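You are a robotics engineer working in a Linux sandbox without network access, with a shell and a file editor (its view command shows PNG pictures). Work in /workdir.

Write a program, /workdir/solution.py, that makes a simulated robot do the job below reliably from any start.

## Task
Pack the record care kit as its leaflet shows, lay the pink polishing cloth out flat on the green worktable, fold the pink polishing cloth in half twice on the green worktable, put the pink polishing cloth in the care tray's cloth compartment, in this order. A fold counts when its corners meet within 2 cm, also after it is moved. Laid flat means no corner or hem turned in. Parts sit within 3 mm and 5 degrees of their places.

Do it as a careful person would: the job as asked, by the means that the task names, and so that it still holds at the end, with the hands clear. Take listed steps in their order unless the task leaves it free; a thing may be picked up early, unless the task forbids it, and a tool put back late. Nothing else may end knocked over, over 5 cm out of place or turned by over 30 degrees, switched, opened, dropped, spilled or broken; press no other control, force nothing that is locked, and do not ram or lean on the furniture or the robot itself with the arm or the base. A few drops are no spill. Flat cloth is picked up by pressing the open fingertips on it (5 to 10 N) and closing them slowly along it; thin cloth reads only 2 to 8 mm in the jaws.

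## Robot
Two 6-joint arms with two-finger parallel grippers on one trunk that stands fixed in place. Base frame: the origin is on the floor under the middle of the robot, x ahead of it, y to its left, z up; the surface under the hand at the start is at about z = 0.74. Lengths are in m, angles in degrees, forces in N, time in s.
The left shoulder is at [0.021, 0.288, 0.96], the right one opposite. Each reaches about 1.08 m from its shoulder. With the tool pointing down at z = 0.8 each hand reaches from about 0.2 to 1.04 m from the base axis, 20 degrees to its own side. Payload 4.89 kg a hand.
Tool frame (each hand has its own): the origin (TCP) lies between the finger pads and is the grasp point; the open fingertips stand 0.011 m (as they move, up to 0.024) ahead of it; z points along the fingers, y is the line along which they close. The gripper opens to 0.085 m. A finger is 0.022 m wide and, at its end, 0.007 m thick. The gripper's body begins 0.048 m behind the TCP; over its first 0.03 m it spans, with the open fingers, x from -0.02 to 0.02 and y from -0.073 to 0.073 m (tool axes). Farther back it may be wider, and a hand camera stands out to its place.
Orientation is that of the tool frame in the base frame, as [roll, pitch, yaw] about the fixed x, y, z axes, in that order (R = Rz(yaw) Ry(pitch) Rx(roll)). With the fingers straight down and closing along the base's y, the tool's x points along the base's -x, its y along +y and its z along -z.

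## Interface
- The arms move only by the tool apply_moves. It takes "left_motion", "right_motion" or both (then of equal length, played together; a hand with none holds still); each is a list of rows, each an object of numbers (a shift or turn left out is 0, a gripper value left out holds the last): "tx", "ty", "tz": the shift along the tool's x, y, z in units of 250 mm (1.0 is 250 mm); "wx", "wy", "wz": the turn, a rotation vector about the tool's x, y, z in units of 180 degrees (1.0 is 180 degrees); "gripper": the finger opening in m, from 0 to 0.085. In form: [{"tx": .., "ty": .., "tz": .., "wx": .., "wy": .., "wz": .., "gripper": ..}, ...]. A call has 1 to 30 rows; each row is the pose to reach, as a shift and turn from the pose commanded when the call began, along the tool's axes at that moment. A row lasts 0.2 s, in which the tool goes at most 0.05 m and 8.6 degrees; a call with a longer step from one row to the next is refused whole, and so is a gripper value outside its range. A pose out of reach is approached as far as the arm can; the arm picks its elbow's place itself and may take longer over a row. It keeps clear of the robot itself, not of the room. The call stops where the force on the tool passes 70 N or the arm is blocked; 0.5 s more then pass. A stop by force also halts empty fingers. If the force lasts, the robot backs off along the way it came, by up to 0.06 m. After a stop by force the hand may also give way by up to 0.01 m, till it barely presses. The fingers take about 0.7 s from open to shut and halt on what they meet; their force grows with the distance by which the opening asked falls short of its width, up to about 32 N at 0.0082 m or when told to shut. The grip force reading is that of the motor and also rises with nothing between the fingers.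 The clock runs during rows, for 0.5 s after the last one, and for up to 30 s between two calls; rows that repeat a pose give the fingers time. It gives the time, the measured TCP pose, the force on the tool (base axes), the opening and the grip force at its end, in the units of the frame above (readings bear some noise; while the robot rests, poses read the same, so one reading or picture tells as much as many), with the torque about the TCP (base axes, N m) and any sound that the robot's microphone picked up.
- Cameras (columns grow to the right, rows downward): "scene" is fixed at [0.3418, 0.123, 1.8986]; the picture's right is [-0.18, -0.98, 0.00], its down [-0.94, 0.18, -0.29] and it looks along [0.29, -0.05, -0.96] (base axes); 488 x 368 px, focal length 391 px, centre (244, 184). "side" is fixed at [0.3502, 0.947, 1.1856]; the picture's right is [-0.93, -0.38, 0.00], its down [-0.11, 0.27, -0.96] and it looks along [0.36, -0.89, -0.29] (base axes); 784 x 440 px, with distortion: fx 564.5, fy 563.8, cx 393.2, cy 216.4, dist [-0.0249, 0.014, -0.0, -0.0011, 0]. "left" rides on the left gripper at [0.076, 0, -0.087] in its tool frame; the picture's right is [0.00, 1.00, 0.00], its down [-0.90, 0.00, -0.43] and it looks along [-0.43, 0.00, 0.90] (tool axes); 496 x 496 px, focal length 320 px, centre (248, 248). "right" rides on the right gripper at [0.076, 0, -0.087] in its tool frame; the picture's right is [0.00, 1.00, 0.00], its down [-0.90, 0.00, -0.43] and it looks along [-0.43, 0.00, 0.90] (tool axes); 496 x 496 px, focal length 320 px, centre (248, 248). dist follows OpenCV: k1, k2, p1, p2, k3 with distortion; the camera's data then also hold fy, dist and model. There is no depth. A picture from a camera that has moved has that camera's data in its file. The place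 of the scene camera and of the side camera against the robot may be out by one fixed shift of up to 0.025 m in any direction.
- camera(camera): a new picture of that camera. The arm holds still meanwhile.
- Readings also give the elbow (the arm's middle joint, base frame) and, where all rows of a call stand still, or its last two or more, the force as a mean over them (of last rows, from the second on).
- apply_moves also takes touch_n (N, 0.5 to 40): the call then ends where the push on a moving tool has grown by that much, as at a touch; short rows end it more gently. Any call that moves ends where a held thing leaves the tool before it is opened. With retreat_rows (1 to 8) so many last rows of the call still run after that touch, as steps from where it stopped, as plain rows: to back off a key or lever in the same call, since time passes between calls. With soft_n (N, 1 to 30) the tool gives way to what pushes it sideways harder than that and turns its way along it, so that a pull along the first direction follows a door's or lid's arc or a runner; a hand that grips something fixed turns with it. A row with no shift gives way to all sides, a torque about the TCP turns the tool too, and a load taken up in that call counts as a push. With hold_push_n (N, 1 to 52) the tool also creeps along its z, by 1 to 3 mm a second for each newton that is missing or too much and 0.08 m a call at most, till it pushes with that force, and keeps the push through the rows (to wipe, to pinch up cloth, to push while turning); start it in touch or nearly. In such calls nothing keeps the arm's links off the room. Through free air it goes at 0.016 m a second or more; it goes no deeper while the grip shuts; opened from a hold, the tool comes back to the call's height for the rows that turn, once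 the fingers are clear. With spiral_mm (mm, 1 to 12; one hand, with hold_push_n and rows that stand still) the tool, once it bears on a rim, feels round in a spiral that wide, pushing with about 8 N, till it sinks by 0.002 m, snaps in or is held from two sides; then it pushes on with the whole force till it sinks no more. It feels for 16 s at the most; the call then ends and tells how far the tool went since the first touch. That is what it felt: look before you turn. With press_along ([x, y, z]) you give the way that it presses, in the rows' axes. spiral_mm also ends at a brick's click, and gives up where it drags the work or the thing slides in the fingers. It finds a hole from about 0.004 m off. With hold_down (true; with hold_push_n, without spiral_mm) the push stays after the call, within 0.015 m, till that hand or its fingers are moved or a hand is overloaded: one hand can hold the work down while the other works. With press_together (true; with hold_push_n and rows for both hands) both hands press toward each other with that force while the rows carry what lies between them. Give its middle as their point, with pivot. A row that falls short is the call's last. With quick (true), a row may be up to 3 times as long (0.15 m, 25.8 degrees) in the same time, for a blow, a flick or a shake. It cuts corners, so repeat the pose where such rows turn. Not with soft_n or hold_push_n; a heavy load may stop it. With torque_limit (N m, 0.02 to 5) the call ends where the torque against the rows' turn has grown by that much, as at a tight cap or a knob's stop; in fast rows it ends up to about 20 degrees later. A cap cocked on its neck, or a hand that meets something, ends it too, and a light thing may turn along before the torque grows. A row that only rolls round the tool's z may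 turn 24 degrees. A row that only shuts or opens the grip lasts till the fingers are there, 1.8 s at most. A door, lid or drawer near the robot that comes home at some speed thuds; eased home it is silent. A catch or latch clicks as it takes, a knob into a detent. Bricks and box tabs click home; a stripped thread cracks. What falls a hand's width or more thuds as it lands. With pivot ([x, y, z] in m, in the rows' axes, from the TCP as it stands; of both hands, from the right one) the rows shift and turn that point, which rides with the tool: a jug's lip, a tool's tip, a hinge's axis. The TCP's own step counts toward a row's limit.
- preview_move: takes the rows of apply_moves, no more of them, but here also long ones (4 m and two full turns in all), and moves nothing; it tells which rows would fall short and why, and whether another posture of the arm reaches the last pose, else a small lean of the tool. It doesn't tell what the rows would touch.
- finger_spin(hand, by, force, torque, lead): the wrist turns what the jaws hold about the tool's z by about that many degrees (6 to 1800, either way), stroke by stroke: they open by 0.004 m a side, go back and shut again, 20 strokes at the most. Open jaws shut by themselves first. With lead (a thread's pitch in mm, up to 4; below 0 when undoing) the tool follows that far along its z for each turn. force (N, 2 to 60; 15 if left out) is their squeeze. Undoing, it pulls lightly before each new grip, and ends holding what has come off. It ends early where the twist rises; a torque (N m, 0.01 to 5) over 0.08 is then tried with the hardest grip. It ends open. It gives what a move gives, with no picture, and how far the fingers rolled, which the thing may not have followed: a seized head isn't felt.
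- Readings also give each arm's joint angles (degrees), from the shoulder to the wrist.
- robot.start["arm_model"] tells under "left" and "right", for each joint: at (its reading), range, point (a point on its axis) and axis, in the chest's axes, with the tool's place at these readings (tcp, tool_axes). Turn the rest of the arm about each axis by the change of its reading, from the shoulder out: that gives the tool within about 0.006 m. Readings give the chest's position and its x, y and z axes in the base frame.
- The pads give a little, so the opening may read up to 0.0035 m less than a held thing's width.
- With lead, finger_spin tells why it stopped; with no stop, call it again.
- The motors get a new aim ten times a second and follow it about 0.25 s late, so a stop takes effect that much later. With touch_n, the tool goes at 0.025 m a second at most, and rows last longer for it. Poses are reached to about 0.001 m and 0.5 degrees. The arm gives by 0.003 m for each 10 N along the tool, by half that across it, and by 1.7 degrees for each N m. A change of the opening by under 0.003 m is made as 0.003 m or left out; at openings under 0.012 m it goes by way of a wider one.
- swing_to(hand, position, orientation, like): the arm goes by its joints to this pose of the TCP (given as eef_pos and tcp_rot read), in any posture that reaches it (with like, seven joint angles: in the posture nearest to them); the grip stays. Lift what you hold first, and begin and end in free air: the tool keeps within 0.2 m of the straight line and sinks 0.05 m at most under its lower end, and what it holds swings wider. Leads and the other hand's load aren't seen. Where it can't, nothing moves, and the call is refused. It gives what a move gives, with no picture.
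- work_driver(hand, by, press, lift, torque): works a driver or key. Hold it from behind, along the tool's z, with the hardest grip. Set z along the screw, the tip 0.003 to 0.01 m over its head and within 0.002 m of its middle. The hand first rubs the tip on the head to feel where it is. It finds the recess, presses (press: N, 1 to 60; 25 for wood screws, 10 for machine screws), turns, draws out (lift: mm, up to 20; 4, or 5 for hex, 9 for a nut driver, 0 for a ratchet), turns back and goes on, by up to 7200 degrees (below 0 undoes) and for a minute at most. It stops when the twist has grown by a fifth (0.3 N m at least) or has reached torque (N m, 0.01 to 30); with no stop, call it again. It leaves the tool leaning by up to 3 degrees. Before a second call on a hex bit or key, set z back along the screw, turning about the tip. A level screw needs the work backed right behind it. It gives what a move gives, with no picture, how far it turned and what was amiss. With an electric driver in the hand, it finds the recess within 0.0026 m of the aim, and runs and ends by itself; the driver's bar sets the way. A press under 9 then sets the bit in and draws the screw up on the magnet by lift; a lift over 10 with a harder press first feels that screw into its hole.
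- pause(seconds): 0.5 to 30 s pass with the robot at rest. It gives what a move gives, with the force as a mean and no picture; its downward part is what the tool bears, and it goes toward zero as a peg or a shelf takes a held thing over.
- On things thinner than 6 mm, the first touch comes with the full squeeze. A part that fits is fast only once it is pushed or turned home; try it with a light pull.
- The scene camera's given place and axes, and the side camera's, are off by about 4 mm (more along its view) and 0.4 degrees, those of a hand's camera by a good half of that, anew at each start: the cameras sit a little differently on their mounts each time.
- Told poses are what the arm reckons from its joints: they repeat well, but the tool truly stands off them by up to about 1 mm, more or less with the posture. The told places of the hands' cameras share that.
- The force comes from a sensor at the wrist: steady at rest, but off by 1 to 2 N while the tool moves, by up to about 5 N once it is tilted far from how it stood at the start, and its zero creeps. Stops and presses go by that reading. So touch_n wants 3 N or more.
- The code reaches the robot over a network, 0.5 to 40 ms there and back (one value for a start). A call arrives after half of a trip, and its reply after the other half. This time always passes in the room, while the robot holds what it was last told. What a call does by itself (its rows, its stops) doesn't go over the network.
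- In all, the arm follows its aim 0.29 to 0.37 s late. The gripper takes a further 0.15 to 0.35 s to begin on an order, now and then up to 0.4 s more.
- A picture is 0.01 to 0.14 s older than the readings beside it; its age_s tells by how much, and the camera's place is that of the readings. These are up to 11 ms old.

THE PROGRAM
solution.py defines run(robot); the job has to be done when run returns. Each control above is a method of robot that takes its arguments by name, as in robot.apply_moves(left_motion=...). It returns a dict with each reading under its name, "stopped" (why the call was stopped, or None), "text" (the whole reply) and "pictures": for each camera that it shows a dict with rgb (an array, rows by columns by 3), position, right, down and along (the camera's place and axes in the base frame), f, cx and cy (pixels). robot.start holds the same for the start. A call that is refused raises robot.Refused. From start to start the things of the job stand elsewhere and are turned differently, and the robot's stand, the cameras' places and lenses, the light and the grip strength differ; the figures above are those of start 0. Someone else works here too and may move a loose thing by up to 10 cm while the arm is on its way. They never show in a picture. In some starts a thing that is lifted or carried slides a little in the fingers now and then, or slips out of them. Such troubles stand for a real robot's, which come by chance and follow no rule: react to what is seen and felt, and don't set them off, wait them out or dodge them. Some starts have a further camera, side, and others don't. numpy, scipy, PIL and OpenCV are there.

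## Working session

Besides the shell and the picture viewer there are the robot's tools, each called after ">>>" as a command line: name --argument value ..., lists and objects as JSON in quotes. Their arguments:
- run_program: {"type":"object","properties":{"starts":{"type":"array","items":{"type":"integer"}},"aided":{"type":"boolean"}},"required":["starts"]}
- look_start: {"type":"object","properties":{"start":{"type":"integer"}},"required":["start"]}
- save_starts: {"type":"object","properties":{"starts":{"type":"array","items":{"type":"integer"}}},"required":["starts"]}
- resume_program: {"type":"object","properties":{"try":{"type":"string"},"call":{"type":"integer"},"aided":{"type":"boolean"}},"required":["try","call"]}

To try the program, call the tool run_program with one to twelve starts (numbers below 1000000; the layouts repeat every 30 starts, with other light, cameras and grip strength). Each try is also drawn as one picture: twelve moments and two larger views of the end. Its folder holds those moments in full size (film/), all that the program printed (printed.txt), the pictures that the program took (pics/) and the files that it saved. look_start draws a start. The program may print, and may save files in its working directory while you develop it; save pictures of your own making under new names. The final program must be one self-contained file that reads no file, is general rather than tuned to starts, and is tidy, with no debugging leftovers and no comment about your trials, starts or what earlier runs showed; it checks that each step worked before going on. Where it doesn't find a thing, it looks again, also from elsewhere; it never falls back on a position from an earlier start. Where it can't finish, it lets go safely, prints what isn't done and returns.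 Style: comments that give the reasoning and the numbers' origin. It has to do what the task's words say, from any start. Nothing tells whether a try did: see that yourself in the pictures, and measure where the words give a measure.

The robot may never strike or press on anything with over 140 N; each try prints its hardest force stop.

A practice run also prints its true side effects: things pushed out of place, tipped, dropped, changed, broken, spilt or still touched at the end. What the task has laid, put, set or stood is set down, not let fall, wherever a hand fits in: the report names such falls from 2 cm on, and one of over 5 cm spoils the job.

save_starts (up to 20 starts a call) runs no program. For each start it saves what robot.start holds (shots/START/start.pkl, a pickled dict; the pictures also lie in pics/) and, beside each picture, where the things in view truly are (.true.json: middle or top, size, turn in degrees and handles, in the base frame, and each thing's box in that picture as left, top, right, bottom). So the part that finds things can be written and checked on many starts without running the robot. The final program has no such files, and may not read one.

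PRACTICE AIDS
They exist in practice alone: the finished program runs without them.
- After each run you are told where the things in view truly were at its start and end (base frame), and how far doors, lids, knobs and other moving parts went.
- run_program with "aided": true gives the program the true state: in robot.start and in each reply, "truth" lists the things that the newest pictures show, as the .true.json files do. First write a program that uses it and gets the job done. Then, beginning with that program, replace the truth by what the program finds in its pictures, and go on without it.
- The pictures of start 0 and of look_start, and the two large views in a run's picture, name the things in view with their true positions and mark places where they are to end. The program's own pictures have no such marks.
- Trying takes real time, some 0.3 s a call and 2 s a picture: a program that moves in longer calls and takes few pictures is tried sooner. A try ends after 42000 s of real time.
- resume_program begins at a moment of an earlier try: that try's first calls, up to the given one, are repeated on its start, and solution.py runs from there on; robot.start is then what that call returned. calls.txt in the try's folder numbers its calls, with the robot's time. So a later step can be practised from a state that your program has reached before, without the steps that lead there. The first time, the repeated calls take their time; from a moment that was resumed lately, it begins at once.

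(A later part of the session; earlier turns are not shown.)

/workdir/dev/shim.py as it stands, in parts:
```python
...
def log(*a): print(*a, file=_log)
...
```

```bash
cd /workdir; cat > dev/cl.sh <<'EOF'
#!/bin/bash
# cl.sh RUN [n]: the cloth story
grep -E "^SPOT|^CLOTH|OUT|^> (spread|pull|fold|stow)|^< take|^< drape|^FLAT|STAYED|GIVEUP|CRASH|Error|stopped|pic v.*(side|scene)" /workdir/runs/$1/log.txt | sed -n '/^SPOT/,$p' | sed "s/real [0-9/]* //; s/ the commanded pose is now the measured one//; s/('[lr]'.*//" | cut -c1-${3:-170} | sed -n "${2:-1,60}p"
EOF
chmod +x dev/cl.sh; dev/cl.sh 034_start23; echo; dev/cl.sh 034_start3 1,45
```

```text
SPOT [0.645 0.105] 0.9600000000000001 [0.62, -0.28, 0.74]
CLOTH see 726,357,2 747,272,1 820,189,1 645,243,1 open 0.3 top 67 d 88 111 183 140 x 193 106
  OUT sides [175. 164. 129. 111.] area 0.295 True corners 646,242:0.78*3 821,186:0.64*2 777,348:0.52 728,352:0.06*0 785,213:0.03
> pull ([0.646 0.242],[-0.966  0.257],0.7783)
< take  -> True
 [29] pic v011 scene pull:([0.646 0.242],[-0.966  
CLOTH letgo 508,217,1 673,289,1 781,62,1 545,-18,6 open 0.83 top 31 d 180 251 249 238 x 314 333
CLOTH see 508,218,1 673,289,1 782,63,1 545,-31,1 open 0.87 top 29 d 180 251 255 252 x 315 345
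  OUT sides [250. 180. 252. 253.] area 0.859 True corners 781,62:0.76*2 673,289:0.65*1 543,-31:0.56*3 509,223:0.42*0
> spread {left,right},{left,right},[1. 0.]
< take  -> True
 [44] apply 15 {'touch_n': 3} t 69.2 stopped in row 4 (left hand): the force on the tool changed by as much as was asked; the commanded pose now lies on the row's line, a
 [46] pic v013 side spread:{left,right},{left,right
CLOTH hanging 466,249,77 487,233,288 474,-11,286 463,-5,62 open 0.1 top 305 d 213 244 224 254 x 334 329
< drape (left,right),[1. 0.],0.25,0.04 -> True
 [48] pic v014 scene spread:{left,right},{left,right
CLOTH letgo 538,250,1 777,233,9 764,-9,7 533,-9,1 open 0.86 top 27 d 240 242 231 259 x 344 344
CLOTH see 538,249,1 786,234,1 776,-10,1 533,-9,1 open 0.94 top 16 d 248 244 243 258 x 352 351
  OUT sides [247. 257. 243. 250.] area 0.950 True corners 537,249:0.80*0 533,-8:0.80*3 773,-14:0.58*2 784,233:0.12*1
> spread {left,right},{left,right},[-1. -0.]
< take  -> True
 [65] apply 15 {'touch_n': 3} t 107.2 stopped in row 5 (left hand): the force on the tool changed by as much as was asked; the commanded pose now lies on the row's line, 
 [67] pic v017 side spread:{left,right},{left,right
CLOTH hanging 815,227,285 845,234,69 836,-21,59 816,-18,285 open 0.12 top 301 d 218 255 227 245 x 336 333
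< drape (left,right),[-1. -0.],0.25,0.04 -> True
 [69] pic v018 scene spread:{left,right},{left,right
CLOTH letgo 525,229,7 762,239,1 773,-19,1 525,-18,7 open 0.92 top 24 d 237 258 248 247 x 351 350
CLOTH see 513,229,1 762,239,1 773,-19,1 519,-21,1 open 1.0 top 10 d 249 258 254 250 x 359 356
  OUT sides [258. 248. 250. 254.] area 0.985 True corners 762,238:0.78*1 773,-20:0.68*2 514,231:0.64*0 516,-18:0.52*3
FLAT
> fold_once 
< take  -> False
 [82] pic v020 scene fold_once:
CLOTH letgo 516,226,1 763,232,1 757,-26,1 534,-27,1 open 0.93 top 17 d 247 258 223 254 x 349 346
 [85] pic v021 scene 
CLOTH end 516,227,1 763,232,1 757,-26,1 534,-27,1 open 0.93 top 24 d 247 258 223 255 x 349 346

SPOT [0.67  0.395] 0.985 [0.72, -0.13, 0.74]
CLOTH see 738,530,1 739,445,1 821,360,1 644,418,1 open 0.32 top 61 d 85 118 186 146 x 189 99
  OUT sides [178. 170. 153.  93.] area 0.310 True corners 645,419:0.69*3 825,359:0.52*2 790,526:0.47 741,528:0.30*0 791,386:0.08
> pull ([0.645 0.419],[-0.967  0.256],0.6867)
< take  -> True
 [29] pic v011 scene pull:([0.645 0.419],[-0.967  
CLOTH letgo 686,488,1 716,442,1 793,307,1 568,271,12 open 0.54 top 45 d 55 155 228 247 x 210 226
CLOTH see 686,488,1 716,439,1 793,308,1 562,285,4 open 0.54 top 44 d 57 152 232 238 x 209 218
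  OUT sides [ 85. 244. 227. 203.] area 0.526 True corners 795,308:0.73*2 642,517:0.68 721,496:0.49 765,358:0.10 732,459:0.08 564,284:0.03*3
> pull ([0.795 0.308],[ 0.957 -0.29 ],0.7342)
< take  -> True
 [41] pic v013 side pull:([0.795 0.308],[ 0.957 -
CLOTH hanging 806,586,58 865,477,179 811,515,385 862,506,157 open 0.16 top 385 d 173 216 234 139 x 335 37
< drape (left),[-0.707 -0.707],0.3243,0.02 -> True
 [43] pic v014 scene pull:([0.795 0.308],[ 0.957 -
CLOTH letgo 749,535,1 778,397,1 567,273,17 759,433,1 open 0.47 top 29 d 141 245 250 102 x 319 41
CLOTH see 749,535,1 778,397,1 559,279,12 759,433,1 open 0.48 top 29 d 141 249 253 102 x 319 41
  OUT sides [ 85. 273. 109. 253.] area 0.471 True corners 779,399:0.81*1 738,563:0.77 768,472:0.31 655,529:0.15 562,279:0.03*2
> pull ([0.779 0.399],[ 0.99  -0.144],0.8116)
< take  -> True
 [55] pic v016 scene pull:([0.779 0.399],[ 0.99  -
CLOTH letgo 716,379,1 565,273,4 500,294,1 730,389,14 open 0.4 top 42 d 185 68 249 22 x 232 202
CLOTH see 717,378,1 568,271,1 500,294,1 731,390,14 open 0.4 top 39 d 183 72 250 23 x 233 202
  OUT sides [129. 255.  74. 207.] area 0.390 True corners 748,379:0.63 678,493:0.30 507,293:0.12*2 574,269:0.07*1
> spread {left,right},{left,right},[1. 0.]
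< take  -> True
 [71] apply 15 {'touch_n': 3} t 131.1 stopped in row 15 (right hand): the force on the tool changed by as much as was asked; the commanded pose now lies on the row's line
 [73] pic v019 side spread:{left,right},{left,right
CLOTH hanging 490,553,282 498,399,182 514,214,285 492,400,143 open 0.15 top 311 d 184 212 235 207 x 340 39
< drape (left,right),[1. 0.],0.25,0.04 -> False
 [75] pic v020 scene spread:{left,right},{left,right
CLOTH letgo 722,552,30 647,396,3 731,212,45 600,389,7 open 0.32 top 71 d 175 207 223 205 x 340 48
CLOTH see 720,556,1 647,403,3 690,240,2 601,393,8 open 0.44 top 32 d 170 169 177 202 x 317 47
  OUT sides [292.  36. 332.  63.] area 0.420 True corners 602,395:0.81*3 741,578:0.35 710,579:0.35 694,243:0.11*2 761,316:0.10
> pull ([0.602 0.395],[-0.986 -0.165],0.81)
< take  -> True
 [89] pic v022 scene pull:([0.602 0.395],[-0.986 -
CLOTH letgo 569,500,1 631,381,2 727,206,1 569,276,5 open 0.59 top 22 d 134 200 173 224 x 334 122
CLOTH see 569,500,1 631,381,1 726,206,1 561,267,4 open 0.61 top 22 d 134 199 176 233 x 333 134
  OUT sides [274. 121. 244. 176.] area 0.595 True corners 561,270:0.56*3 566,517:0.44 676,484:0.17 728,211:0.13*2 748,316:0.10
> spread {left,right},{left,right},[-1. -0.]
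< take  -> True
 [105] pic v025 scene spread:{left,right},{left,right
CLOTH letgo 650,498,171 621,459,1 664,242,5 629,278,162 open 0.22 top 188 d 177 221 165 221 x 305 242
CLOTH see 638,502,1 621,458,2 663,248,7 632,274,12 open 0.34 top 30 d 47 214 41 228 x 255 185
```

```bash
cd /workdir; wc -l src/*; ls dev; cat src/62_hands.py
```

```text
    94 src/00_head.py
   138 src/10_arms.py
    55 src/18_colour.py
   157 src/20_view.py
    36 src/25_kit.py
   124 src/30_shape.py
    30 src/32_parts.py
    32 src/40_fit.py
    94 src/42_tray.py
   185 src/44_search.py
   163 src/50_bench.py
   358 src/55_pack.py
    96 src/60_outline.py
   185 src/62_hands.py
   128 src/64_flatten.py
    86 src/66_fold.py
  1961 total
base0.py
base1.py
build.sh
c0.py
c1.py
cl.sh
colstat.py
coltab.py
crop.py
cx.py
e1.py
e2.py
e3.py
e4.py
e5.py
e6.py
e7.py
e8.py
g1.py
g10.py
g11.py
g2.py
g3.py
g4.py
g5.py
g6.py
g7.py
g8.py
g9.py
ins.py
lg.sh
lib.py
m1.py
mock.py
mock2.py
mont.py
mounts.pkl
ov.py
ov2.py
p1.py
p2.py
prof.py
res.sh
s1.py
sh.py
shim.py
trace.py
tray_fit.py
util.py
v1.py
x1.py
x10.py
x11.py
x12.py
x2.py
x3.py
x4.py
x5.py
x6.py
x7.py
x8.py
x9.py
# ------------------------------------------------------------------------------------------------
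# Handling cloth
# ------------------------------------------------------------------------------------------------

CLOTH_SIDE = 0.255
CLOTH_HELD = 0.0006                 # empty jaws read up to 0.4 mm, cloth 0.7 to 3 mm
REACH = (0.30, 0.90)                # an upright hand's range near the table, from its arm's first axis
AHEAD, LEFT = np.eye(2)
SCOOP_ROLL = 10.0

# A way to take the cloth: the tool's pose with its fingertips on the ground, and the opening it starts from.
Pinch = collections.namedtuple("Pinch", "frame opening")


def level(vector, z=0.0):
    return np.array([*vector[:2], z])


def tip_of(frame):
    return apply(frame, [0, 0, fingertip(0.0)])


def with_tip(point, rotation):
    """The tool pose with that rotation whose shut fingertips are at the point."""
    return pose(point - rotation[:, 2] * fingertip(0.0), rotation)


def tipped(way, angle):
    """The rotation that tips a hand's body toward a level direction."""
    return spin(level(left_of(way)), angle)


def pinch_at(point, yaw, opening, lean=(0.0, 0.0), ground=TABLE_Z):
    rotation = tool(np.zeros(3), yaw, lean)[:3, :3]
    rise = abs(rotation[2, :2]) @ [0.011, opening / 2 + 0.007]
    return Pinch(pose(level(point, ground + rise) - rotation[:, 2] * fingertip(opening), rotation), opening)


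def corner_pinch(corner, yaw):
    """The fingers stand on the table to both sides of the corner, 11 mm behind its tip, and buckle it up."""
    return pinch_at(corner.tip - 0.011 * corner.out, yaw, 0.056)


def scoop(edge, out, yaw, ground=TABLE_Z):
    """A pinch across an edge, rolled so that only the outer finger bears on the table.

    That finger sweeps up the edges of all layers, where a level pinch would gather the top one alone.
    """
    opening, outside_edge = 0.046, 0.005
    return pinch_at(edge + out * (outside_edge - opening / 2), yaw, opening, SCOOP_ROLL * out, ground)


class ClothHands:
    """Looks at the cloth, takes it, lays it and lets it go."""

    def __init__(self, bench):
        self.bench, self.arms = bench, bench.arms
        self.spot = None            # the middle of the place where it is laid out
        self.far_x = None           # where the table ends at the shelf
        self.place = None           # where it was last seen or laid

    def rise(self, *hands):
        low = {hand: at_height(self.arms.aim[hand], SAFE_Z) for hand in hands
               if self.arms.aim[hand][2, 3] < SAFE_Z - 0.005}
        if low:
            self.arms.move(**low)

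    def aside(self, hand):
        """Out of the other hand's way and view."""
        goal = tool([0.42, 0.62, 1.02]) if hand == "left" else tool([0.45, -0.30, 1.02])
        if dist(self.arms.aim[hand][:3, 3], goal[:3, 3]) > 0.01:
            self.arms.travel(**{hand: goal})

    def view_of(self, point, height=0.36, hand=None):
        """A view from above, by the calibrated right camera where that arm reaches."""
        frame = overlook(point, height)
        hand = hand or ("right" if dist(frame[:2, 3], self.arms.axis["right"]) < REACH[1] else "left")
        self.rise(*HANDS)
        self.aside(OTHER[hand])
        self.arms.travel(grip={hand: WIDE_OPEN}, **{hand: frame})
        return self.bench.look(hand)

    def survey(self):
        """Map the bare table left of the tray, and choose a spot with room that both hands reach."""
        plan = Plan(*WORK_AREA, 0.005)
        free = np.zeros(plan.shape, bool)
        for point in ((0.48, 0.22), (0.70, 0.22), (0.66, 0.42)):
            view = self.view_of(point, 0.46, "left")
            image, seen = plan.straighten(view, np.maximum(view.odds("table"), pink_in(view)), TABLE_Z)
            free |= seen & (image > 0.5)
            cloth = Outline.find(view)
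            self.place = cloth.middle if cloth else self.place
        free = ndimage.binary_opening(ndimage.binary_closing(free, iterations=2), iterations=3)
        if not free.any():
            raise GiveUp("no bare table was found for the cloth")
        self.far_x = plan.points[free][:, 0].max()
        free = ndimage.binary_fill_holes(free)
        for part, frame in self.bench.places().items():
            # A hand's camera sticks out by 0.1 m, low enough to meet a bottle.
            free &= dist(plan.points, part.middle(frame)[:2]) > part.radius + 0.07 * (part.height > 0.05)
        room = ndimage.distance_transform_cdt(np.pad(free, 1))[1:-1, 1:-1] * plan.cell
        # 60 mm all round the flat cloth is enough. Of such places the one toward the right arm is taken.
        merit = 10 * np.minimum(room, CLOTH_SIDE / 2 + 0.06) - dist(plan.points, [0.58, 0.0])
        self.spot = plan.place(np.unravel_index(merit.argmax(), merit.shape))

    def see(self):
        """The cloth's whole outline. If it isn't where it was, the table is searched."""
        aims = [self.spot, self.spot + [0.12, 0.2], self.spot + [-0.1, 0.2], self.spot - [0, 0.3], self.spot - [0, 0.6]]
        aims = aims if self.place is None else [self.place] + aims
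        for aim in aims:
            for height in (0.36, 0.42, 0.48):
                aim = np.array([np.clip(aim[0], 0.45, min(self.far_x - 0.2, 0.78)), aim[1]])
                cloth = Outline.find(self.view_of(aim, height))
                if cloth is None:
                    break
                aim = self.place = cloth.middle
                if cloth.real.all():
                    break
            if cloth is not None:
                return cloth
        raise GiveUp("the cloth was not found")

    def reaches(self, hand, point):
        return REACH[0] < dist(point[:2], self.arms.axis[hand]) < REACH[1]

    def is_clear(self, frame, opening):
        points = apply(frame, hand_points(opening))
        return points[:, 0].max() < self.far_x - 0.01 and self.bench.clearance(points) > 0.003

    def yaws_for(self, hand, point, yaw, goal, turn):
        """Those of the jaws' two like yaws from which the wrist can go on to the goal, turning that much."""
        slack, slack_later = self.arms.slack_yaw(hand, point), self.arms.slack_yaw(hand, goal)
        options = slack + wrap(yaw + np.array([0, 180]) - slack)
        return [option for option in options
                if max(abs(option - slack), abs(option + turn - slack_later)) < WRIST_RANGE - 8]

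    def holds(self, *hands):
        return all(self.arms.gap(hand) > CLOTH_HELD for hand in hands)

    def take(self, force=7.0, **pinches):
        """Press the fingertips down and close them in steps; tell whether each hand then has cloth."""
        def above(height):
            return {hand: shifted(pinch.frame, height * UP) for hand, pinch in pinches.items()}

        self.rise(*HANDS)
        for hand in set(HANDS) - set(pinches):
            self.aside(hand)
        # A hand that is over the cloth makes way first, so that the two come in from their own sides.
        if len(pinches) == 2:
            self.arms.travel(**{hand: shifted(frame, [0, 0.08 * (-1) ** HANDS.index(hand), 0])
                                for hand, frame in above(0.16).items()})
        there = (self.arms.travel(grip={hand: pinch.opening for hand, pinch in pinches.items()}, **above(0.13))
                 and self.arms.move(**above(0.03))
                 and self.arms.play({hand: [above(height)[hand] for height in (0.015, 0.005, 0.0, 0.0)]
                                     for hand in pinches}))
        if not there:
            return False
        steps = {hand: [None, None, *np.linspace(pinch.opening, 0.012, 4)[1:], 0.0] for hand, pinch in pinches.items()}
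        self.arms.play({hand: [self.arms.aim[hand]] * 6 for hand in pinches}, steps, hold_push_n=force)
        # Friction on the table may stall the fingers; they finish as the hand comes off it.
        self.arms.move(settle=1, **{hand: shifted(self.arms.aim[hand], 0.008 * UP) for hand in pinches})
        return self.holds(*pinches)

    def drape(self, hands, way, length, drag, lean=0.0, ground=TABLE_Z, low=0.006):
        """Lower what hangs from the hands while they move that way, so that it lies out behind them."""
        tracks = {hand: [] for hand in hands}
        for hand in hands:
            frame = self.arms.aim[hand]
            for share in np.linspace(0.1, 1, 10):
                point = tip_of(frame)[:2] + way * (length + 0.6 * drag) * share
                tracks[hand].append(with_tip(level(point, ground + low + (length - low) * (1 - share) ** 1.15),
                                             tipped(way, lean * share) @ frame[:3, :3]))
            tracks[hand].append(shifted(tracks[hand][-1], level(0.4 * drag * way)))
        return self.arms.move(step=0.03, **tracks) and self.holds(*hands)

    def let_go(self, *hands, ground=TABLE_Z):
        """Open close over the ground, and draw the fingers out along their length."""
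        high = {hand: shifted(self.arms.aim[hand], (ground + 0.012 - tip_of(self.arms.aim[hand])[2]) * UP)
                for hand in hands if self.holds(hand) and tip_of(self.arms.aim[hand])[2] > ground + 0.025}
        if high:
            self.arms.move(options={"touch_n": 6}, **high)
        self.arms.set_grip(**{hand: 0.025 for hand in hands})
        self.arms.move(step=0.025, **{hand: backed_off(self.arms.aim[hand], 0.05) for hand in hands})
```

```bash
cd /workdir; cat src/64_flatten.py src/66_fold.py; cat dev/c1.py; cat dev/cl.sh
```

```text
# ------------------------------------------------------------------------------------------------
# Laying the cloth flat
# ------------------------------------------------------------------------------------------------

def lies_flat(cloth):
    """Whether the outline is the full square. A corner turned in by 10 mm shortens two sides by 3 %."""
    quad = cloth.quad()
    sides = dist(quad, np.roll(quad, -1, 0))
    return sides.min() > 0.968 * CLOTH_SIDE and cloth.area > 0.96 * CLOTH_SIDE ** 2


class Flattener(ClothHands):
    """Opens the cloth by hanging it from two corners and dragging it down onto the table."""

    def __init__(self, bench):
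        super().__init__(bench)
        self.released = []          # where the hands last let go; other corners are tried before these

    def worth(self, corner):
        return corner.merit * (0.4 if any(dist(corner.tip, point) < 0.04 for point in self.released) else 1.0)

    def pairs(self, corners):
        """Pairs that may be the two ends of a hem or, worth less, of a diagonal, best first."""
        rated = []
        for a, b in itertools.combinations(corners, 2):
            apart = dist(a.tip, b.tip) / CLOTH_SIDE
            fit = 0.0 if apart < 0.3 else 0.5 + 0.5 * min(apart, 1) if apart < 1.05 else 0.4
            rated.append((self.worth(a) * self.worth(b) * fit, a, b))
        return sorted((entry for entry in rated if entry[0] > 0.01), key=lambda entry: -entry[0])

    def plan_spread(self, cloth, **corners):
        """The pinches, final yaws and way of laying for two corners, or None if the arms can't take them."""
        across = corners["left"].tip - corners["right"].tip
        apart, heading = np.linalg.norm(across), bearing(across)
        # The wrists meet unless the hands are side by side, or far apart with the left one ahead.
        if not ((apart > 0.13 and 50 < heading < 125) or (apart > 0.21 and 5 < heading < 130)):
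            return None
        # The cloth stays on the side of the hem where it lies now, so that its corners aren't twisted.
        way = AHEAD * np.sign((cloth.points.mean(0) - corners["right"].tip) @ left_of(across))
        pinches, yaws = {}, {}
        for hand, side in zip(HANDS, (LEFT, -LEFT)):
            corner = corners[hand]
            turn = 90 - heading + wrap(bearing(way + side) - bearing(corner.out) - 90 + heading)
            goal = self.spot + CLOTH_SIDE / 2 * (way + side)
            options = [yaw for yaw in self.yaws_for(hand, corner.tip, bearing(-corner.out), goal, turn)
                       if self.is_clear(*corner_pinch(corner, yaw))
                       and (apart > 0.22 or toward(yaw) @ unit(across) * side[1] < 0.3)]    # camera not between them
            if not options or not self.reaches(hand, corner.tip):
                return None
            pinches[hand], yaws[hand] = corner_pinch(corner, options[0]), options[0] + turn
        return pinches, yaws, way

    def spread(self, pinches, yaws, way):
        """Lift two corners, draw them apart till the cloth is taut, and lay it down behind them."""
        def held_at(middle, apart, z):
            return {hand: with_tip(level(middle + side * apart / 2, z), tool(np.zeros(3), yaws[hand])[:3, :3])
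                    for hand, side in zip(HANDS, (LEFT, -LEFT))}

        if self.take(**pinches):
            left, right = (tip_of(self.arms.aim[hand]) for hand in HANDS)
            apart, start = dist(left, right), self.spot - way * (CLOTH_SIDE / 2 + 0.04)
            top = TABLE_Z + CLOTH_SIDE + 0.03
            lifted = (self.arms.move(**{hand: shifted(self.arms.aim[hand], 0.12 * UP) for hand in HANDS})
                      and self.arms.move(**held_at(start, min(apart, 0.9 * CLOTH_SIDE) if apart < 0.27 else apart, top)))
            if lifted and self.holds(*HANDS):
                self.arms.move(step=0.005, options={"touch_n": 3}, **held_at(start, 1.45 * CLOTH_SIDE, top))
                apart = dist(*(tip_of(self.arms.aim[hand]) for hand in HANDS)) - 0.004
                if self.arms.move(**held_at(start, apart, top)) and self.holds(*HANDS):
                    self.drape(HANDS, way, CLOTH_SIDE - 0.005, 0.04)
                    self.place = self.spot
        self.released = [tip_of(self.arms.aim[hand])[:2] for hand in HANDS]
        self.let_go(*HANDS)

    def pull(self, corner, hang):
        """Draw one corner to where the right hand has room for it, with the rest trailing behind.

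        With `hang` the cloth is first lifted clear of the table, which lets its folds fall open.
        Tells whether a hand could get at the corner.
        """
        goal = self.spot - [0.10, 0.12]
        way = -unit([1.0, 1.0]) if hang else unit(goal - corner.tip)
        turn = wrap(bearing(way) - bearing(corner.out))
        choices = [(hand, yaw) for hand in HANDS if self.reaches(hand, corner.tip)
                   for yaw in self.yaws_for(hand, corner.tip, bearing(-corner.out), goal, turn)
                   if self.is_clear(*corner_pinch(corner, yaw))]
        if not choices:
            return False
        hand, yaw = choices[0]
        if self.take(**{hand: corner_pinch(corner, yaw)}):
            rotation, length = tool(np.zeros(3), yaw + turn)[:3, :3], 1.35 * CLOTH_SIDE
            if hang:
                raised = shifted(self.arms.aim[hand], 0.15 * UP)
                if self.arms.move(**{hand: [raised, with_tip(level(goal - way * length, TABLE_Z + length + 0.03), rotation)]}):
                    self.drape([hand], way, length - 0.02, 0.02)
            else:
                self.arms.move(step=0.03, **{hand: [with_tip(level(goal - 0.02 * way, TABLE_Z + 0.02), rotation),
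                                                    with_tip(level(goal, TABLE_Z + 0.006), rotation)]})
            self.place = goal - 0.14 * way
        self.released = [tip_of(self.arms.aim[hand])[:2]] if hang else []
        self.let_go(hand)
        return True

    def lay_flat(self):
        """Work at the cloth till it lies flat, and return its outline."""
        pulled = False
        for _ in range(14):
            cloth = self.see()
            if lies_flat(cloth) and dist(cloth.middle, self.spot) < 0.07:
                return cloth
            corners = cloth.corners()
            pairs = self.pairs(corners)
            plans = [self.plan_spread(cloth, left=left, right=right) for worth, a, b in pairs
                     if worth > 0.35 * pairs[0][0] for left, right in ((a, b), (b, a))]
            plan = next((plan for plan in plans if plan), None)
            if plan:
                self.spread(*plan)
                pulled = False
                continue
            # No good pair is within reach of both hands. The first time it is brought there by its nearer corner.
            nearer = sorted(pairs[0][1:], key=lambda corner: dist(corner.tip, self.spot - [0.10, 0.12])) if pairs else []
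            if pulled or not (nearer and self.pull(nearer[0], hang=False)):
                blunt = [Corner(cloth.edge(out), out, 0.0) for out in (-AHEAD, LEFT, -LEFT)]
                if not any(self.pull(corner, hang=True) for corner in sorted(corners, key=self.worth)[::-1] + blunt):
                    break
            pulled = not pulled
        raise GiveUp("the cloth could not be laid flat")


# ------------------------------------------------------------------------------------------------
# Folding and stowing the cloth
# ------------------------------------------------------------------------------------------------

class Folder(Flattener):

    def fold_once(self, cloth):
        """Lift the cloth by the middles of its side hems and lay it down again, doubled.

        Its halves hang alike from there, so their corners meet without being aimed at.
        """
        across = cloth.axis(LEFT)
        sides = dict(zip(HANDS, (across, -across)))
        pinches = {hand: pinch_at(cloth.edge(out) - 0.009 * out, bearing(-out), 0.030) for hand, out in sides.items()}
        laid = self.take(**pinches)
        if laid:
            apart = dist(*(tip_of(self.arms.aim[hand]) for hand in HANDS))
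            start = self.spot + 0.05 * AHEAD
            raised = {hand: [shifted(self.arms.aim[hand], 0.125 * UP),
                             with_tip(level(start + side * apart / 2, TABLE_Z + 0.135),
                                      tool(np.zeros(3), bearing(-side))[:3, :3])]
                      for hand, side in zip(HANDS, (LEFT, -LEFT))}
            laid = (self.arms.move(step=0.03, settle=4, **raised)
                    and self.drape(HANDS, -AHEAD, 0.115, 0.045, lean=30))
            self.place = start - 0.10 * AHEAD
        self.released = [tip_of(self.arms.aim[hand])[:2] for hand in HANDS]
        self.let_go(*HANDS)
        return laid

    def swing_over(self, start, end, turn, shares):
        """Poses on an arc from the pose `start` till the fingertips are at `end`, tipping over by `turn`."""
        shift = end - tip_of(start)
        return [with_tip(tip_of(start) + shift * (1 - np.cos(np.pi * share)) / 2 + 0.08 * np.sin(np.pi * share) * UP,
                         tipped(unit(shift[:2]), turn * share) @ start[:3, :3]) for share in shares]

    def fold_twice(self, cloth, out):
        """Scoop up the end of the doubled cloth that faces that way, and carry it over to the other end."""
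        out = cloth.axis(out)
        edge, target = cloth.edge(out), cloth.edge(-out)
        if not self.take(10.0, left=scoop(edge, out, wrap(bearing(out) + 90, 180))):
            self.let_go("left")
            return False
        start, end = self.arms.aim["left"], level(target + 0.010 * out, TABLE_Z + 0.010)
        turn = next((turn for turn in (45, 30) if self.is_clear(self.swing_over(start, end, turn, [1])[0], 0.025)), 15)
        shares = np.arange(13) / 12
        carried = self.arms.move(left=self.swing_over(start, end, turn, shares[1:7]), settle=1) and self.holds("left")
        # Halfway over, pink where the end lay means that the lower layer has stayed behind.
        view = self.bench.look("left")
        patch = [edge - out * back + left_of(out) * aside for back in (0.012, 0.02) for aside in np.arange(-0.05, 0.051, 0.005)]
        pixels = view.project(np.insert(patch, 2, TABLE_Z, axis=1))
        self.stayed = (view.sample(pink_in(view).astype(np.float32), pixels).sum(), view.sees(pixels).sum())
        carried = carried and self.stayed[0] < 3
        if carried:
            carried = self.arms.move(left=self.swing_over(start, end, turn, shares[7:])) and self.holds("left")
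            self.place = (3 * target + edge) / 4
        elif self.holds("left"):
            self.arms.move(left=self.swing_over(start, end, turn, shares[5::-1]))
        self.let_go("left")
        return carried

    def stow(self, cloth, out):
        """Take the folded cloth by its last fold, which faces that way, and lay it into its compartment."""
        out = cloth.axis(out)
        edge = cloth.edge(out)
        self.bench.track_tray([self.view_of(self.bench.tray[:2, 3] + [-0.03, 0], 0.36, "right")])
        tray = self.bench.tray
        bay = apply(tray, [CLOTH_BAY[0], 0, 0])[:2]
        way = tray[:2, 1] * np.sign(tray[:2, 1] @ -AHEAD)
        turn = wrap(bearing(way) - bearing(out))
        yaw = self.yaws_for("right", edge, wrap(bearing(out) + 90, 180), bay, turn)[0]
        if not self.take(10.0, right=scoop(edge, out, yaw)):
            self.let_go("right")
            return False
        length, rotation = 0.12, tool(np.zeros(3), yaw)[:3, :3]
        path = [with_tip(level(edge - back * out, TABLE_Z + z), rotation)
                for back, z in ((0.03, 0.06), (0.07, 0.11), (0.10, 0.19))]
        start = bay - way * (CLOTH_BAY[1][1] / 2 - 0.010)
        rotation = tool(np.zeros(3), yaw + turn)[:3, :3]
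        path += [with_tip(level(start, z), rotation) for z in (TABLE_Z + 0.19, POCKET_FLOOR + 0.15)]
        laid = (self.arms.move(step=0.03, settle=4, right=path)
                and self.drape(["right"], way, length, 0.022, lean=10, ground=POCKET_FLOOR, low=0.010))
        self.let_go("right", ground=POCKET_FLOOR)
        self.place = bay
        return laid


def truth(tag):
    t = TRUTH['pink polishing cloth']; C = np.array(t['own_corners']); d = lambda i, j: '%.0f' % (1000 * dist(C[i], C[j]))
    log('CLOTH', tag, *['%.0f,%.0f,%.0f' % tuple((c - [0, 0, TABLE_Z]) * 1000) for c in C], 'open', t['lies_open'], 'top %.0f' % (1000 * (t['top_z'] - TABLE_Z)), 'd', d(0, 1), d(1, 2), d(2, 3), d(3, 0), 'x', d(0, 2), d(1, 3)); return C
_see = ClothHands.see
def see(self):
    o = _see(self); C = truth('see'); q = o.quad()
    log('  OUT sides', (dist(q, np.roll(q, -1, 0)) * 1000).round(), 'area %.3f' % (o.area / CLOTH_SIDE ** 2), o.real.all(), 'corners', *['%.0f,%.0f:%.2f%s' % (*c.tip * 1000, c.merit, '*%d' % dist(C[:, :2], c.tip).argmin() if dist(C[:, :2], c.tip).min() < 0.012 else '') for c in o.corners()[:6]])
    return o
ClothHands.see = see
_lg = ClothHands.let_go
def lg(self, *hands, **kw):
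    SPY[0].camera('scene'); truth('letgo'); _lg(self, *hands, **kw)
ClothHands.let_go = lg
_dr = ClothHands.drape
def dr(self, hands, *a, **kw):
    SPY[0].camera('side' if 'side' in SPY[0].start.get('pictures', {'side': 1}) else 'scene'); truth('hanging'); return _dr(self, hands, *a, **kw)
ClothHands.drape = dr
trace(Flattener, 'spread', 'pull', enter=True); trace(Folder, 'fold_once', 'fold_twice', 'stow', enter=True); trace(ClothHands, 'take', 'drape')
def run(robot):
    r = Spy(robot); SPY.append(r); bench = Bench(r)
    try:
        bench.take_stock(); _pickle.dump((bench.mount, bench.tray), open('mount.pkl', 'wb'))
        f = Folder(bench); f.survey(); log('SPOT', f.spot, f.far_x, TRUTH['green worktable'].get('top'))
        cloth = f.lay_flat(); log('FLAT')
        if f.fold_once(cloth):
            for out in (-LEFT, LEFT, -LEFT):
                ok = f.fold_twice(f.see(), out); log('STAYED', getattr(f, 'stayed', None))
                if ok:
                    f.stow(f.see(), out); f.see(); break
    except GiveUp as e: log('GIVEUP', e)
    except Exception:
        import traceback; log('CRASH', traceback.format_exc())
    r.camera('scene'); truth('end')
#!/bin/bash
# cl.sh RUN [n]: the cloth story
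grep -E "^SPOT|^CLOTH|OUT|^> (spread|pull|fold|stow)|^< take|^< drape|^FLAT|STAYED|GIVEUP|CRASH|Error|stopped|pic v.*(side|scene)" /workdir/runs/$1/log.txt | sed -n '/^SPOT/,$p' | sed "s/real [0-9/]* //; s/ the commanded pose is now the measured one//; s/('[lr]'.*//" | cut -c1-${3:-170} | sed -n "${2:-1,60}p"
```

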